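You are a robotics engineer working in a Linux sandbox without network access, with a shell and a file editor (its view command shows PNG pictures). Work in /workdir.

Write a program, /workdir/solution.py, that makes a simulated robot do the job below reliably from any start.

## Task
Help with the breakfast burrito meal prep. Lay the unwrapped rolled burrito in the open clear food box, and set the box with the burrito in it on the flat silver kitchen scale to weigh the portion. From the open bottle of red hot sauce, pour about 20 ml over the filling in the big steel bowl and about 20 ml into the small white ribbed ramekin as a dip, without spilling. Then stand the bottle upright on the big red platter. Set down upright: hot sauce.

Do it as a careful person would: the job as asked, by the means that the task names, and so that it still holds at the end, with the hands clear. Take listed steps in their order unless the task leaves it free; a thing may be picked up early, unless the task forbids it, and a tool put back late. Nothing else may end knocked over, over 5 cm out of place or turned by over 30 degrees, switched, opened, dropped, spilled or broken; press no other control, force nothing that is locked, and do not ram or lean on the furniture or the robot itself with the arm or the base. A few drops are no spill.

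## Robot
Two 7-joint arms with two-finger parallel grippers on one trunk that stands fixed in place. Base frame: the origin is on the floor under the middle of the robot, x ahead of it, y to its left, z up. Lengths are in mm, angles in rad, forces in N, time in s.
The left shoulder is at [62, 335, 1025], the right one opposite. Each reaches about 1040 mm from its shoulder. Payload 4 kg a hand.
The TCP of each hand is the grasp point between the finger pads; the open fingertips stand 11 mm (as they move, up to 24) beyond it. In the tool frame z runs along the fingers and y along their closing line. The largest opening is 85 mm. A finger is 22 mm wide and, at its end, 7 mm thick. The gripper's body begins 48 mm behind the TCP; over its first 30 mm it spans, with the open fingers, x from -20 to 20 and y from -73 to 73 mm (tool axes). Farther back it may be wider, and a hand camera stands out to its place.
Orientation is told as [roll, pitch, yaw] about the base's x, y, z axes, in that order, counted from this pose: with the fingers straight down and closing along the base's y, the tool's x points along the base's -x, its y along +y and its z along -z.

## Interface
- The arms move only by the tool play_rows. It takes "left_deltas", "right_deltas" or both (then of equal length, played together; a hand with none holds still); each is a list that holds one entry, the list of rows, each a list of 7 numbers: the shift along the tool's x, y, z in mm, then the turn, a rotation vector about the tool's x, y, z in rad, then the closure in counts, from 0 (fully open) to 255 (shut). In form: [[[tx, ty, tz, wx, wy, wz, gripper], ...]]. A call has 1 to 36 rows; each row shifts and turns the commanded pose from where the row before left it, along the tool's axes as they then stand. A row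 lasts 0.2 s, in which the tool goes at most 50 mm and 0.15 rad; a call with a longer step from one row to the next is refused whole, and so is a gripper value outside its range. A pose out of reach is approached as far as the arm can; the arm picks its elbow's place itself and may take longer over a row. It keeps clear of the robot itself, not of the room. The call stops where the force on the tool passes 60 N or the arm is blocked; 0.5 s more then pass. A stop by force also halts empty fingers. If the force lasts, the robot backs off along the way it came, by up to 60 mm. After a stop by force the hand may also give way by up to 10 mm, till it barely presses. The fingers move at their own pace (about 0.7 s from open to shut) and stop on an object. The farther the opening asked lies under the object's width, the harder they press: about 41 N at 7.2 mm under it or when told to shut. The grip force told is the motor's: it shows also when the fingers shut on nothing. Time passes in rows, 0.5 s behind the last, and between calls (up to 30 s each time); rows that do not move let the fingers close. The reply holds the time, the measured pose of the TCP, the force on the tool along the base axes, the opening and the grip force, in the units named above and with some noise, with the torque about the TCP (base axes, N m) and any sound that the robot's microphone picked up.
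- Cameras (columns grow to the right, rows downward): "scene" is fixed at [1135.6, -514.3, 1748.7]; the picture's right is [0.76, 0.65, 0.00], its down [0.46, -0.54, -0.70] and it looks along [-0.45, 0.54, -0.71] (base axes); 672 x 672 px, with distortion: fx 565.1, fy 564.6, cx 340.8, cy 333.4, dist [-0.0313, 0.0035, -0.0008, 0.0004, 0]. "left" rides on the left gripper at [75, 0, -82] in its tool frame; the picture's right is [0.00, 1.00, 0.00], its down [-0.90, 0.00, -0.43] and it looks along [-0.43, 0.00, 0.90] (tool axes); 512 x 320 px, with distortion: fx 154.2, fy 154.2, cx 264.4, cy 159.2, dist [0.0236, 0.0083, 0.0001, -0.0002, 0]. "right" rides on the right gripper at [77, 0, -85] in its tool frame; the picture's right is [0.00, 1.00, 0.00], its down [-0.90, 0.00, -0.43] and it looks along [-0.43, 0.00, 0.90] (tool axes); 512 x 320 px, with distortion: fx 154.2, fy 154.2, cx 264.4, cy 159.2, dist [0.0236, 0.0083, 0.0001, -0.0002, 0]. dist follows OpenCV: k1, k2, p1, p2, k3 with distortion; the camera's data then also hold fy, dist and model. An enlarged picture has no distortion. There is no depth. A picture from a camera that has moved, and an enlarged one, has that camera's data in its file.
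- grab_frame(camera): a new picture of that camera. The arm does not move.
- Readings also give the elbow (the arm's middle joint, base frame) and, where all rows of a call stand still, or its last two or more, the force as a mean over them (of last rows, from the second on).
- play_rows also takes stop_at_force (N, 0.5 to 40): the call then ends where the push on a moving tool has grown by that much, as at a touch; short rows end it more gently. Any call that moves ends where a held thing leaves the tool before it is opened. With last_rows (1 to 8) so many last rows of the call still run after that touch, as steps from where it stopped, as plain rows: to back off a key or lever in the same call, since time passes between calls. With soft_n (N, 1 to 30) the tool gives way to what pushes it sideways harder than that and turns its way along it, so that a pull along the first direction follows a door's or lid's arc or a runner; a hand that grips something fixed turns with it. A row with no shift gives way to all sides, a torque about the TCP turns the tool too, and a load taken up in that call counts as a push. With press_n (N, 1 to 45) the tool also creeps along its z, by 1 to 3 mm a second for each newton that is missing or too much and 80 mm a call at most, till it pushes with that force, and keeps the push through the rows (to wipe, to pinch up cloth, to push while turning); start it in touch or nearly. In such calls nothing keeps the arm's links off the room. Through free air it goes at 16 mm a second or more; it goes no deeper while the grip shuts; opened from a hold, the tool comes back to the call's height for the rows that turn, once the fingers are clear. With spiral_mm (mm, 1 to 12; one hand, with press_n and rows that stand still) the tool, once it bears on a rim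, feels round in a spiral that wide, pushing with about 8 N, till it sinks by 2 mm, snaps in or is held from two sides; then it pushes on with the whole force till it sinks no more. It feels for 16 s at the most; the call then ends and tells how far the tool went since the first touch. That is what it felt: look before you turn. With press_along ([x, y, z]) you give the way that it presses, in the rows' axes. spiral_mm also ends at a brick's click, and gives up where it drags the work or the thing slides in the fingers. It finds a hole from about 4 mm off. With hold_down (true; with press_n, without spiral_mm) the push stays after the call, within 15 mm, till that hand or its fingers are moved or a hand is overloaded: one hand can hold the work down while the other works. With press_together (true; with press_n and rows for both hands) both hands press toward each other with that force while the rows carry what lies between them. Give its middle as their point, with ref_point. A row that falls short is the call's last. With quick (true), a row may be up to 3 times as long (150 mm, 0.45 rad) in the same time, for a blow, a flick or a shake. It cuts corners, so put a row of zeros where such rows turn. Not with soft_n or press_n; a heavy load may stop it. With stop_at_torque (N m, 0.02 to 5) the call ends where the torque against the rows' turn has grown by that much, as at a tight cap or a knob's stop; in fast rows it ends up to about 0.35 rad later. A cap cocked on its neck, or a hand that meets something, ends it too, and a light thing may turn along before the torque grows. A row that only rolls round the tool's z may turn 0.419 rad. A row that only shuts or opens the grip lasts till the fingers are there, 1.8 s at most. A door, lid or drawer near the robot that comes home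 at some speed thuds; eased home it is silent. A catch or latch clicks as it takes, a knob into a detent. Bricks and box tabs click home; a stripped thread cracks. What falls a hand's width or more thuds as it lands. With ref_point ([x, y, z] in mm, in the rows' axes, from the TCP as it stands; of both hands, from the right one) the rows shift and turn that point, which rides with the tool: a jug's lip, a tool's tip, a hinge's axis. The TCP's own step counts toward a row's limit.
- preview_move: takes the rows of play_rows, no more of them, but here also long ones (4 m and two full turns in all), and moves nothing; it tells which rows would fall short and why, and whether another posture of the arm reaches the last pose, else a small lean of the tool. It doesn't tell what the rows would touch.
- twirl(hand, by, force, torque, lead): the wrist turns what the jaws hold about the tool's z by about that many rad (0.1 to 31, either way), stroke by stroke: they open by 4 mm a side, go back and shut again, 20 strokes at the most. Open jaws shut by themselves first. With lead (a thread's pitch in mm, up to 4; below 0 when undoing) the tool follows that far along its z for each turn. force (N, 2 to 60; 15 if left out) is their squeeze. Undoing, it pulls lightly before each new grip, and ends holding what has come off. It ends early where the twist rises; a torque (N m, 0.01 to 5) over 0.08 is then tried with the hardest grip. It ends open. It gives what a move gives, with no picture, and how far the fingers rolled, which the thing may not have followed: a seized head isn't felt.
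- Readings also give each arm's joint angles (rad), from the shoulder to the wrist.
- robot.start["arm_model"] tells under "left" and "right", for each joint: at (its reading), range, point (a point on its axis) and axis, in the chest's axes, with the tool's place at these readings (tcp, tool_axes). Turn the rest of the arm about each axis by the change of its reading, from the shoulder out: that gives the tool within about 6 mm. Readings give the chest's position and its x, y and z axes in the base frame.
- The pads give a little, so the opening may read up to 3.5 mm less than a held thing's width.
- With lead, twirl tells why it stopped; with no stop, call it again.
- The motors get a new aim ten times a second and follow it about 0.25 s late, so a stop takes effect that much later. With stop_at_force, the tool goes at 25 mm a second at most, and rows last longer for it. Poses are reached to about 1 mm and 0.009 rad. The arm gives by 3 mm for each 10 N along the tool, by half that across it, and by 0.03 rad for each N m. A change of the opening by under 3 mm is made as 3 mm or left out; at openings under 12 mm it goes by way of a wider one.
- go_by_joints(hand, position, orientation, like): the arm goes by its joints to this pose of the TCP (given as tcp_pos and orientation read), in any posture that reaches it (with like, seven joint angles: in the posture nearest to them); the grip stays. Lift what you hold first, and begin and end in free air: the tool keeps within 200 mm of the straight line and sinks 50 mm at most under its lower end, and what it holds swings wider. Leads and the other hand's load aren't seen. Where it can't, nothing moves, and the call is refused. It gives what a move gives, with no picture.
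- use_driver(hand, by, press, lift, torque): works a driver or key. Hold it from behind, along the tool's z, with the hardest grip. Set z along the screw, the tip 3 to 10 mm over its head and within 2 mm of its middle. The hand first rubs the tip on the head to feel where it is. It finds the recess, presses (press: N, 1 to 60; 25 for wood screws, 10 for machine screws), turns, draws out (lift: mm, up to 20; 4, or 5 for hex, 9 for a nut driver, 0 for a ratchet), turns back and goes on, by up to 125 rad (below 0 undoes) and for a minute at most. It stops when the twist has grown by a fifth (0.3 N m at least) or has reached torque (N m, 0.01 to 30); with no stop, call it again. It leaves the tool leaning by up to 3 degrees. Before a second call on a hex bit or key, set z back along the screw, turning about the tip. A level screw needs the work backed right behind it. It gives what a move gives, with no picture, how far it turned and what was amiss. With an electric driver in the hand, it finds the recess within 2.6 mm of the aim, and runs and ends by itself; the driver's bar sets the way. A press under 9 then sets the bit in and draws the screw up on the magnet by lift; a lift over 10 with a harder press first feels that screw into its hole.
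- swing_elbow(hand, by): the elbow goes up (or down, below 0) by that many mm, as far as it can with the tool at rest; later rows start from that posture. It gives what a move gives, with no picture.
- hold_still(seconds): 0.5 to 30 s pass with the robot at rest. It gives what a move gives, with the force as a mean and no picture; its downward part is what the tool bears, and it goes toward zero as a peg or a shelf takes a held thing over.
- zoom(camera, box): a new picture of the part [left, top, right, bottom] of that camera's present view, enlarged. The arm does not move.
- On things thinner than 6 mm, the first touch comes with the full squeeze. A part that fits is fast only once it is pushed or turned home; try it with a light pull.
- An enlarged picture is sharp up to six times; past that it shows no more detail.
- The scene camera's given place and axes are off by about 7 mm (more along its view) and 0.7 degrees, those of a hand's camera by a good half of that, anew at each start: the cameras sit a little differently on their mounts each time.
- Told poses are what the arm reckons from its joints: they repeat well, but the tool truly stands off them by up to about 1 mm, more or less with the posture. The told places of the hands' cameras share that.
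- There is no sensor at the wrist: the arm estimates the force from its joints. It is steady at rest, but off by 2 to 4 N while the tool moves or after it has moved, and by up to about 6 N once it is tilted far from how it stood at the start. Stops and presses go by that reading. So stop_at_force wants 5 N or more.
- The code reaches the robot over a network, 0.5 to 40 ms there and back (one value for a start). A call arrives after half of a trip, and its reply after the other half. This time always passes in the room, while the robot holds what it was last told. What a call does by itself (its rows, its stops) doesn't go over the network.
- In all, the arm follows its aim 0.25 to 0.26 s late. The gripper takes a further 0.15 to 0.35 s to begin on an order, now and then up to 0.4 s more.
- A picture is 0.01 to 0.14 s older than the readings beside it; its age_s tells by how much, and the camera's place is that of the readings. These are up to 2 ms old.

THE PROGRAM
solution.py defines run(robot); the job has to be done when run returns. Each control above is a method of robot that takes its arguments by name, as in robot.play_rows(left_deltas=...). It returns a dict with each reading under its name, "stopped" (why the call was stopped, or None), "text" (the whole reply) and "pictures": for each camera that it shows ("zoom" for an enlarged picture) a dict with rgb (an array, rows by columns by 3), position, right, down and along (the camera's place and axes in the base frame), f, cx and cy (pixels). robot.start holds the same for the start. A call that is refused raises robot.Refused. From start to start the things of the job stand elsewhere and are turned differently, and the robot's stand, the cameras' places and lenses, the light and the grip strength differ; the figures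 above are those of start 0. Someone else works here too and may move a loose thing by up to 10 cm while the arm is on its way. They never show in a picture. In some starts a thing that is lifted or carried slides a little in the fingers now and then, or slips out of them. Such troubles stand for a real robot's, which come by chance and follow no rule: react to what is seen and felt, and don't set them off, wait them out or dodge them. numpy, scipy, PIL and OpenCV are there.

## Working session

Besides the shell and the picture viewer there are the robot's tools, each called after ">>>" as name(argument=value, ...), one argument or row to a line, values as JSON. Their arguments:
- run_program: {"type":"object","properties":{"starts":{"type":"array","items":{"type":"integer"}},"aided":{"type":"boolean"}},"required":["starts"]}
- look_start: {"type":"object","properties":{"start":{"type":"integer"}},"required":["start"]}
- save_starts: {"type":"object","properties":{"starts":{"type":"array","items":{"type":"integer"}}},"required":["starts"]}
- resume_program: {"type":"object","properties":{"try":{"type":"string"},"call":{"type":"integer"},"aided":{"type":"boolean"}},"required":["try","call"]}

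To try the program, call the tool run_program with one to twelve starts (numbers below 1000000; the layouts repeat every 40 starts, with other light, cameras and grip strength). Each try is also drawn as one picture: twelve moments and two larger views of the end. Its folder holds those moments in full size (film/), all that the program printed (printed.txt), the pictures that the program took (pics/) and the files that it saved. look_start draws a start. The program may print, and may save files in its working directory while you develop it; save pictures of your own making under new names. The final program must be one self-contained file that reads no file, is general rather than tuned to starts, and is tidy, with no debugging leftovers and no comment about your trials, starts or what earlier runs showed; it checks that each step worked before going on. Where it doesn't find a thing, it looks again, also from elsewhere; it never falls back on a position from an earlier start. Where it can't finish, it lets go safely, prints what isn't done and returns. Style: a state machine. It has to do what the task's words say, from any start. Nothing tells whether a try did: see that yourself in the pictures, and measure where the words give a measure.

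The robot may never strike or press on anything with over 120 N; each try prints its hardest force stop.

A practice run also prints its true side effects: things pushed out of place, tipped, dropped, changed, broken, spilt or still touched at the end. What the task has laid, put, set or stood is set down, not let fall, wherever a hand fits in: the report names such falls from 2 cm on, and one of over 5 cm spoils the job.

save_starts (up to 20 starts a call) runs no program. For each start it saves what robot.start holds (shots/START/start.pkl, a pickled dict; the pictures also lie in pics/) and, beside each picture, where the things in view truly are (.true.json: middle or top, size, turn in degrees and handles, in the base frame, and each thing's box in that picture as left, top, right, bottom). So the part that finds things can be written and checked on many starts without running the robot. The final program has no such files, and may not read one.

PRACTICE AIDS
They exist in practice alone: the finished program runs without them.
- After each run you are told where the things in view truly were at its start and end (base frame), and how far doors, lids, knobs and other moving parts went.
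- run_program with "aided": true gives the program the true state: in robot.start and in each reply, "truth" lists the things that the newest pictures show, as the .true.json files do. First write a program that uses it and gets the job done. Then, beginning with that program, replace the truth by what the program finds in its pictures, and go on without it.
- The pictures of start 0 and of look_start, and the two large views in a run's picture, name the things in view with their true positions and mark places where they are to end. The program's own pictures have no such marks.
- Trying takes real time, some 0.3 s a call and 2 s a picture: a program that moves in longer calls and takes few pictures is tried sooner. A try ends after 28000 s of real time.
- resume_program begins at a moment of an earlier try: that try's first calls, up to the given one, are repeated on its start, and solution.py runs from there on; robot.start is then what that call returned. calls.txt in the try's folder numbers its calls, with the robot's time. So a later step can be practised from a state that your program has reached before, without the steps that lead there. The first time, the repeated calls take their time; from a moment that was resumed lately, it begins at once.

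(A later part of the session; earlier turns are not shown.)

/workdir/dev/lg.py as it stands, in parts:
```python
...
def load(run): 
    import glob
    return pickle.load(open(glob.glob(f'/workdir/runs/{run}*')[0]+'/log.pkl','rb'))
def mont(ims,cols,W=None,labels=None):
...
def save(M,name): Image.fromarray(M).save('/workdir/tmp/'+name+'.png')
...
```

View /workdir/tmp/m.png

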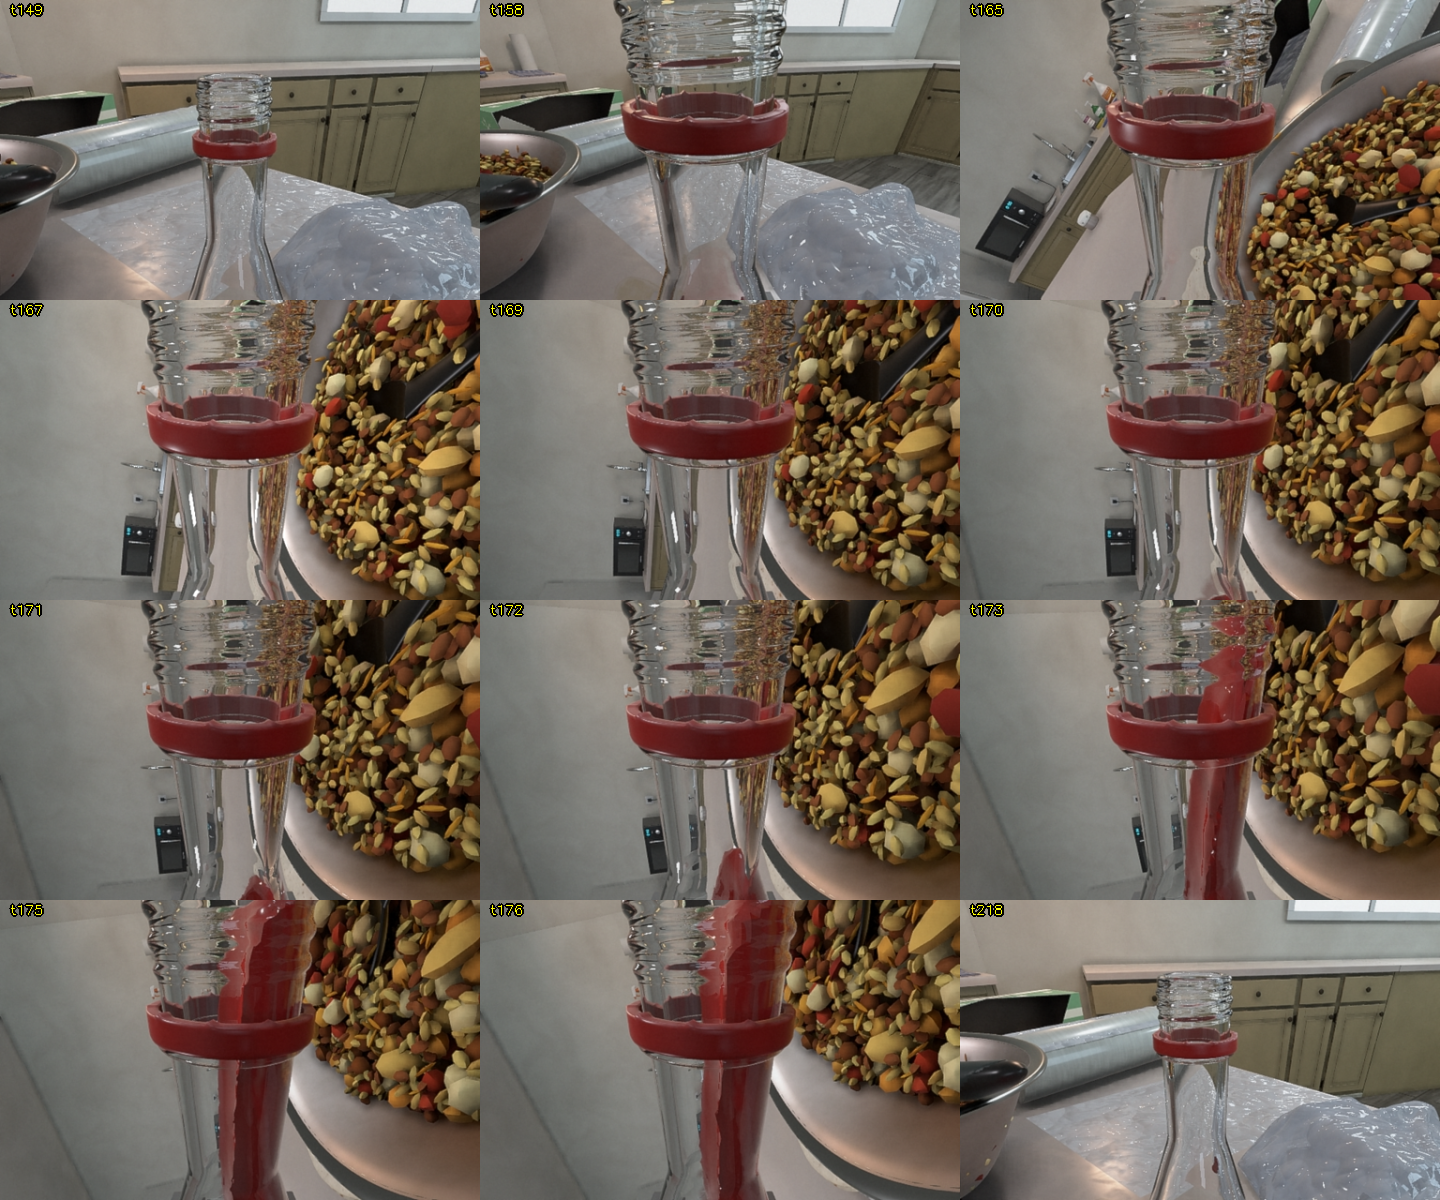

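```bash
cd /workdir; grep -n zoom runs/012_start4/calls.txt | sed -n 1,30p | cut -c1-160; python - <<'E'
import sys; sys.path.insert(0,'dev')
from lg import *
L=load('012')
for d in L[:30]: print(d['tag'],d.get('name'),round(d['read']['time'],1),d['rgb'].shape,round(d['f'],1),round(d['cx'],1),round(d['cy'],1),d.get('fy'),d.get('age_s'))
E
```

```text
20:20 24.0 s zoom
25:25 32.1 s zoom
28:28 35.3 s zoom
31:31 37.8 s zoom
34:34 41.2 s zoom
37:37 44.8 s zoom
47:47 65.2 s zoom
50:50 68.2 s zoom
53:53 71.9 s zoom
61:61 85.2 s zoom
66:66 94.1 s zoom
67:67 94.7 s zoom
70:70 99.8 s zoom
73:73 104.0 s zoom
76:76 108.3 s zoom
82:82 121.9 s zoom
87:87 130.3 s zoom
90:90 133.8 s zoom
93:93 136.0 s zoom
96:96 139.4 s zoom
100:100 146.6 s zoom
102:102 148.9 s zoom
107:107 157.6 s zoom
110:110 164.8 s zoom
111:111 164.8 s zoom
113:113 167.4 s zoom
115:115 168.6 s zoom
117:117 169.9 s zoom
119:119 171.1 s zoom
121:121 172.3 s zoom
survey None 32.1 (672, 672, 3) 560.9 340.8 333.4 560.4 0.087
survey None 32.1 (320, 512, 3) 249.2 258.0 249.3 None 0.066
survey None 32.1 (320, 512, 3) 247.9 255.7 248.0 None 0.071
sight burrito 35.3 (320, 512, 3) 326.8 258.7 174.9 None 0.079
sight platter 37.8 (320, 512, 3) 176.5 255.7 141.7 None 0.07
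sight box 41.2 (320, 512, 3) 250.7 258.0 168.9 None 0.071
sight box 44.8 (320, 512, 3) 163.4 245.6 155.3 None 0.081
sight box 65.1 (320, 512, 3) 163.4 245.6 155.3 None 0.078
sight burrito 68.1 (320, 512, 3) 328.8 257.7 174.0 None 0.067
sight burrito 71.9 (320, 512, 3) 175.7 258.4 164.3 None 0.079
sight box 85.1 (320, 512, 3) 159.1 259.4 159.2 None 0.07
sight box 94.1 (320, 512, 3) 173.0 258.7 145.3 None 0.073
sight burrito 94.1 (320, 512, 3) 225.8 257.8 130.8 None 0.094
sight scale 99.7 (320, 512, 3) 221.5 256.4 150.6 None 0.082
sight box 104.0 (320, 512, 3) 248.2 258.0 168.8 None 0.082
sight box 108.2 (320, 512, 3) 178.2 272.5 178.3 None 0.08
sight scale 121.8 (320, 512, 3) 159.1 252.4 159.2 None 0.075
sight box 130.3 (320, 512, 3) 178.2 272.1 178.3 None 0.067
sight ramekin 133.8 (320, 512, 3) 330.9 258.8 183.5 None 0.077
sight bowl 135.9 (320, 512, 3) 198.8 256.2 198.9 None 0.089
sight bottle 139.4 (320, 512, 3) 257.4 257.3 227.0 None 0.093
sight bottle 146.6 (320, 512, 3) 246.9 254.9 70.6 None 0.066
neck None 148.9 (320, 512, 3) 385.0 254.5 360.3 None 0.061
neck None 157.5 (320, 512, 3) 277.6 254.8 278.3 None 0.075
neck None 164.8 (320, 512, 3) 277.6 254.8 278.3 None 0.078
sight bowl 164.8 (320, 512, 3) 159.4 251.9 159.2 None 0.071
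neck None 167.4 (320, 512, 3) 277.6 254.8 278.3 None 0.088
neck None 168.6 (320, 512, 3) 277.6 254.8 278.3 None 0.064
neck None 169.9 (320, 512, 3) 277.6 254.8 278.3 None 0.089
neck None 171.1 (320, 512, 3) 277.6 254.8 278.3 None 0.084
```

```bash
cd /workdir; cat dev/e1.py; cat dev/basic.py
```

```text
def neck(c,p,R,gam,H):
    up=R@[np.cos(gam),0,-np.sin(gam)]; side=R[:,1]
    hs=np.arange(185,95,-.25); hh,ss=np.meshgrid(hs,np.arange(-25,25,.25),indexing='ij')
    P=p+(hh-H)[...,None]*up+ss[...,None]*side
    uv=project(c,P).astype(np.float32); im=cv2.remap(c['rgb'],uv[...,0],uv[...,1],1)
    f=cv2.GaussianBlur(im.astype(np.float32),(0,0),1); red=(f[...,0]-f[...,1:].max(2))/(f[...,0]+10)>.36
    wd=red.sum(1)*.25; rows=np.flatnonzero((wd>22)&(hs>150)); col=hs[rows].mean() if len(rows) else 169
    red[hs>col-7]=0
    n,lab=cv2.connectedComponents(red.astype(np.uint8)); ids=np.unique(lab[hs<112]); m=np.isin(lab,ids[ids>0])
    rr=np.flatnonzero(m.sum(1)>=3); tip=hs[rr[0]] if len(rr) else 95
    return col,col-tip,m[(hs<col-10)&(hs>col-30)].sum(1).mean()*.25
def run(robot):
    d=Dev(robot); T=things(robot.start)
    sc=ramekin_to_scale(d,T)
    d.move('left',(np.array([450,560,1200.]),toolR(0,rad(70))))
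    h='right'; gam=rad(15); H=80
    m,ax=take_bottle(d,h,rad(10),gam,H); print(m,ax)
    ram=np.array(truth(d,'ramekin')['centre']); ram[2]=928
    psi=rad(-25); beta=rad(75)
    def P(th):
        t=rad(th); z=max(100,183*np.cos(t)+23*np.sin(t)+70)
        return pour_pose(ram-heading(psi)*8+Z*z,psi,t,beta,gam,m)
    def tilt():
        p,R=d.pose(h); return deg(np.arccos((R@ax)[2]))
    def look(tag):
        p,R=d.pose(h); c=d.zoom(h,p+R@m*.75,36,'%.2f t%.1f'%(tilt(),d.last['time'])); r=neck(c,p,R,gam,H)
        print('NECK',tag,'t %.2f th %.2f collar %.1f D %.1f W %.1f'%(d.last['time'],tilt(),*r)); return r
    def disp():
        d.zoom('scene',ram+[-60,0,20],90,'%.2f t%.1f'%(tilt(),d.last['time']))
    def go(th):
        d.play(h,d.rows(h,[P(th)],40,.06,False)); print('GO t %.2f th %.2f'%(d.last['time'],tilt()))
    d.move(h,P(0)); look('up')
    d.move(h,*[P(t) for t in range(10,81,10)],turn=.08); th=80
    for k in range(3):
        for j in range(25):
            col,D,W=look('creep')
            if D<22: break
            th+=2 if D>41 else 1 if D>33 else .6
            go(th)
        disp()
        th+=(3.5,3,4)[k]; go(th)
        for s in (.5,1,1,1,2,2,3,4,5):
            disp(); d.last=robot.hold_still(seconds=s)
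            if s in (.5,3,5): look('flow')
        disp(); th-=6; go(th); disp()
    d.move(h,*[P(t) for t in range(80,-1,-10)],turn=.08); disp()
    d.zoom('scene',ram+Z*20,50,'end')
    d.dump()
import numpy as np, cv2, pickle, time
from scipy.spatial.transform import Rotation as Rot
np.set_printoptions(precision=3,suppress=True,linewidth=160)
R0=np.diag([-1.,1.,-1.]); Z=np.array([0,0,1.]); rad=np.radians; deg=np.degrees
def rot(ax,a): return Rot.from_rotvec(np.asarray(ax,float)*a).as_matrix()
def heading(a): return np.array([np.cos(a),np.sin(a),0.])
def pose(r,h):
    return np.array(r[h+'_tcp_pos'],float), Rot.from_euler('xyz',r[h+'_orientation']).as_matrix()@R0
def project(c,P):
    P=np.asarray(P,float)-c['position']
    x=P@c['right']/(P@c['along']); y=P@c['down']/(P@c['along'])
    if c.get('dist') is not None:
        k1,k2,p1,p2,k3=c['dist']; r2=x*x+y*y; g=1+k1*r2+k2*r2*r2+k3*r2**3
        x,y=x*g+2*p1*x*y+p2*(r2+2*x*x), y*g+p1*(r2+2*y*y)+2*p2*x*y
    return np.stack([c['cx']+c['f']*x,c['cy']+c.get('fy',c['f'])*y],-1)
def toolR(az,down,flip=False):
    "tool z along heading az, pitched down; camera on top/outside unless flip"
    z=heading(az)*np.cos(down)-Z*np.sin(down); y=-heading(az+np.pi/2)*(-1 if flip else 1)
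    return np.stack([np.cross(y,z),y,z],1)
def ik(h,p,R,branch=None):
    s=1 if h=='left' else -1
    W=p-309.5*R[:,2]-[60,330*s,1025]
    az=np.arctan2(W[1],W[0]); r=np.hypot(W[0],W[1]); d=np.linalg.norm(W)
    q4=np.arccos(np.clip((d*d-420.8**2-314.4**2)/(2*420.8*314.4),-1,1))
    q2=np.arctan2(r,W[2])-np.arctan2(314.4*np.sin(q4),420.8+314.4*np.cos(q4))
    M=(rot(Z,az)@rot([0,1,0],q2+q4)).T@R@rot(Z,np.pi)
    a,b,c=Rot.from_matrix(M).as_euler('ZYZ')
    w=lambda x:(x+np.pi)%(2*np.pi)-np.pi
    if branch is None: branch=1 if abs(a)<np.pi/2 else -1
    if branch<0: a,b,c=w(a+np.pi),-b,w(c+np.pi)
    return np.array([-s*az,q2,0,q4,s*a,b,s*c])
class Dev:
    def __init__(s,robot):
        s.r=robot; s.last=robot.start; s.g={h:0 for h in('left','right')}; s.scene=robot.start['pictures'].get('scene') if 'pictures' in robot.start else None; s.log=[]; s.cmd={}
    def pose(s,h): return pose(s.last,h)
    def rows(s,h,way,step=40,turn=.12,ease=True):
        way=[s.cmd.get(h) or s.pose(h)]+list(way); s.cmd[h]=way[-1]
        rv=[Rot.from_matrix(a[1].T@b[1]).as_rotvec() for a,b in zip(way,way[1:])]
        L=np.array([max(np.linalg.norm(b[0]-a[0])/step,np.linalg.norm(v)/turn,1e-6) for a,b,v in zip(way,way[1:],rv)])
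        cum=np.r_[0,np.cumsum(L)]; n=int(np.ceil(cum[-1]))+(2 if ease and cum[-1]>.3 else 0)
        w=np.minimum(1,np.minimum(np.arange(1,n+1),np.arange(n,0,-1))/3.) if ease else np.ones(n)
        u=np.cumsum(w)/w.sum()*cum[-1]; out=[]; p,R=way[0]
        for x in u:
            i=min(len(L)-1,np.searchsorted(cum,x)-1); t=(x-cum[i])/L[i]
            p1=way[i][0]+t*(way[i+1][0]-way[i][0]); R1=way[i][1]@Rot.from_rotvec(rv[i]*t).as_matrix()
            out.append([*map(float,R.T@(p1-p)),*map(float,Rot.from_matrix(R.T@R1).as_rotvec()),s.g[h]]); p,R=p1,R1
        return out
    def play(s,h,rows,**k):
        for i in range(0,len(rows),36):
            s.last=s.r.play_rows(**{h+'_deltas':[rows[i:i+36]]},**k)
            if s.last['stopped']: print('STOP',s.last['stopped']); s.cmd.pop(h,None); break
    def move(s,h,*way,step=40,turn=.12,**k):
        s.play(h,s.rows(h,way,step,turn),**k); s.rep(h,way[-1])
    def rep(s,h,t=None):
        p,R=s.pose(h); r=s.last
        e='' if t is None else 'err %s %s'%(np.round(p-t[0],1),np.round(deg(Rot.from_matrix(R@t[1].T).as_rotvec()),2))
        print('t%.1f'%r['time'],h[0],p,'F',r[h+'_contact_force'],'w',r[h+'_width'],r[h+'_gripper_force'],[l for l in r['text'].split('\n') if 'sound' in l or 'heard' in l])
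    def joints(s,h,p,R,branch=None):
        s.cmd.pop(h,None); q=ik(h,p,R,branch); print('like',np.round(q,2))
        s.last=s.r.go_by_joints(hand=h,position=list(map(float,p)),orientation=list(map(float,Rot.from_matrix(R@R0.T).as_euler('xyz'))),like=list(map(float,q))); s.rep(h,(p,R))
    def grip(s,h,c):
        s.g[h]=c; s.play(h,[[0,0,0,0,0,0,c]]); s.rep(h)
    def keep(s,c,tag):
        c=dict(c); c['tag']=tag; c['read']={k:v for k,v in s.last.items() if k not in('pictures','text','arm_model')}; s.log.append(c); return c
    def zoom(s,cam,P,half,tag=''):
        c=s.scene if cam=='scene' else s.camnow(cam)
        u,v=project(c,P); k=max(c['f']*half/((np.asarray(P)-c['position'])@c['along']),56 if cam=='scene' else 27)
        W,H=(672,672) if cam=='scene' else (512,320); kx=k*W/H
        u=np.clip(u,kx,W-kx); v=np.clip(v,k,H-k)
        r=s.r.zoom(camera=cam,box=[int(max(0,u-kx)),int(max(0,v-k)),int(min(W,u+kx)),int(min(H,v+k))])
        c=s.keep(r['pictures']['zoom'],tag); c['truth']=r.get('truth'); return c
    def camnow(s,h):
        p,R=s.pose(h)
        return dict(position=p+R@[76,0,-83],right=R@[0,1,0],down=R@[-.903,0,-.43],along=R@[-.43,0,.903],f=154.2,cx=264.4,cy=159.2)
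    def frame(s,cam,tag=''):
        r=s.r.grab_frame(camera=cam); c=s.keep(r['pictures'][cam],tag); c['truth']=r.get('truth'); return c
    def dump(s): pickle.dump(s.log,open('log.pkl','wb'))
def things(r): return {t['name']+('_top' if 'top' in t else ''):t for t in r['truth']}
def pour_pose(M,psi,th,beta,gam,m):
    R=rot(heading(psi+np.pi/2),th)@toolR(psi+beta,gam)
    return M-R@m,R
def weigh(d,h,gam,H,tag):
    sc=np.array([598,310,928.]); R2=toolR(rad(-10),gam)
    p,R=d.pose(h)
    d.move(h,(sc+Z*(H+70),R2),(sc+Z*(H+12),R2)); d.move(h,(sc+Z*(H-1),R2),step=4)
    d.grip(h,0); d.zoom('scene',sc+[-50,0,50],100,tag)
def pick(d,h):
    p,R=d.pose(h)
    for k in range(3):
        d.grip(h,255); d.move(h,(p+Z*15,R),step=8)
        if not d.last['stopped'] and d.last[h+'_width']>42: d.move(h,(p+Z*70,R))
        if not d.last['stopped'] and d.last[h+'_width']>42: return
        d.grip(h,0); d.move(h,(p,R))
def truth(d,name):
    r=d.r.grab_frame(camera='scene'); return things(r)[name]
def take_bottle(d,h,az,gam,H):
    R=toolR(az,gam)
    b=np.array(truth(d,'hot sauce bottle')['centre']); g=b+Z*(H-91.5)
    d.joints(h,g-R[:,2]*110+Z*120,R)
    for k in range(4):
        b=np.array(truth(d,'hot sauce bottle')['centre']); g=b+Z*(H-91.5)
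        d.move(h,(g-R[:,2]*70,R),(g,R),step=25)
        d.grip(h,255); p,Rr=d.pose(h); d.move(h,(p+Z*60,R),step=8)
        if not d.last['stopped'] and d.last[h+'_width']>42: return Rr.T@(b+Z*91.5-p), Rr.T@Z
        d.grip(h,0); p,_=d.pose(h); d.move(h,(p-R[:,2]*70,R))
def ramekin_to_scale(d,T):
    h='left'; ram=np.array(T['ramekin']['centre']); sc=np.array(T['kitchen scale pan_top']['top'])
    az=np.arctan2(ram[1]-330,ram[0]-60); R=toolR(az,rad(55))
    d.g[h]=130
    for k in range(3):
        ram=np.array(truth(d,'ramekin')['centre'])
        g=ram+heading(az+np.pi/2)*41+Z*12
        if k==0: d.joints(h,g+Z*100,R)
        d.move(h,(g+Z*50,R),(g,R),step=20); d.grip(h,255); d.move(h,(g+Z*60,R),step=10)
        if not d.last['stopped'] and d.last[h+'_width']>2: break
        d.grip(h,130)
    t=sc+(g-ram)+Z*23
    d.move(h,(t+Z*45,R)); d.move(h,(t+Z*1,R),step=8); d.grip(h,130); d.move(h,(t+Z*100,R))
    return sc
```

```bash
cd /workdir; python - <<'E'
import sys; sys.path.insert(0,'dev')
from lg import *
L=load('012')
S=[d for d in L if d['tag']!='neck'][1:23]
save(mont([d['rgb'] for d in S[:12]],3,512,['%s t%.0f'%(d.get('name',''),d['read']['time']) for d in S[:12]]),'m')
save(mont([d['rgb'] for d in S[12:]],3,512,['%s t%.0f'%(d.get('name',''),d['read']['time']) for d in S[12:]]),'m2')
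E
```

```text
(no output)
```

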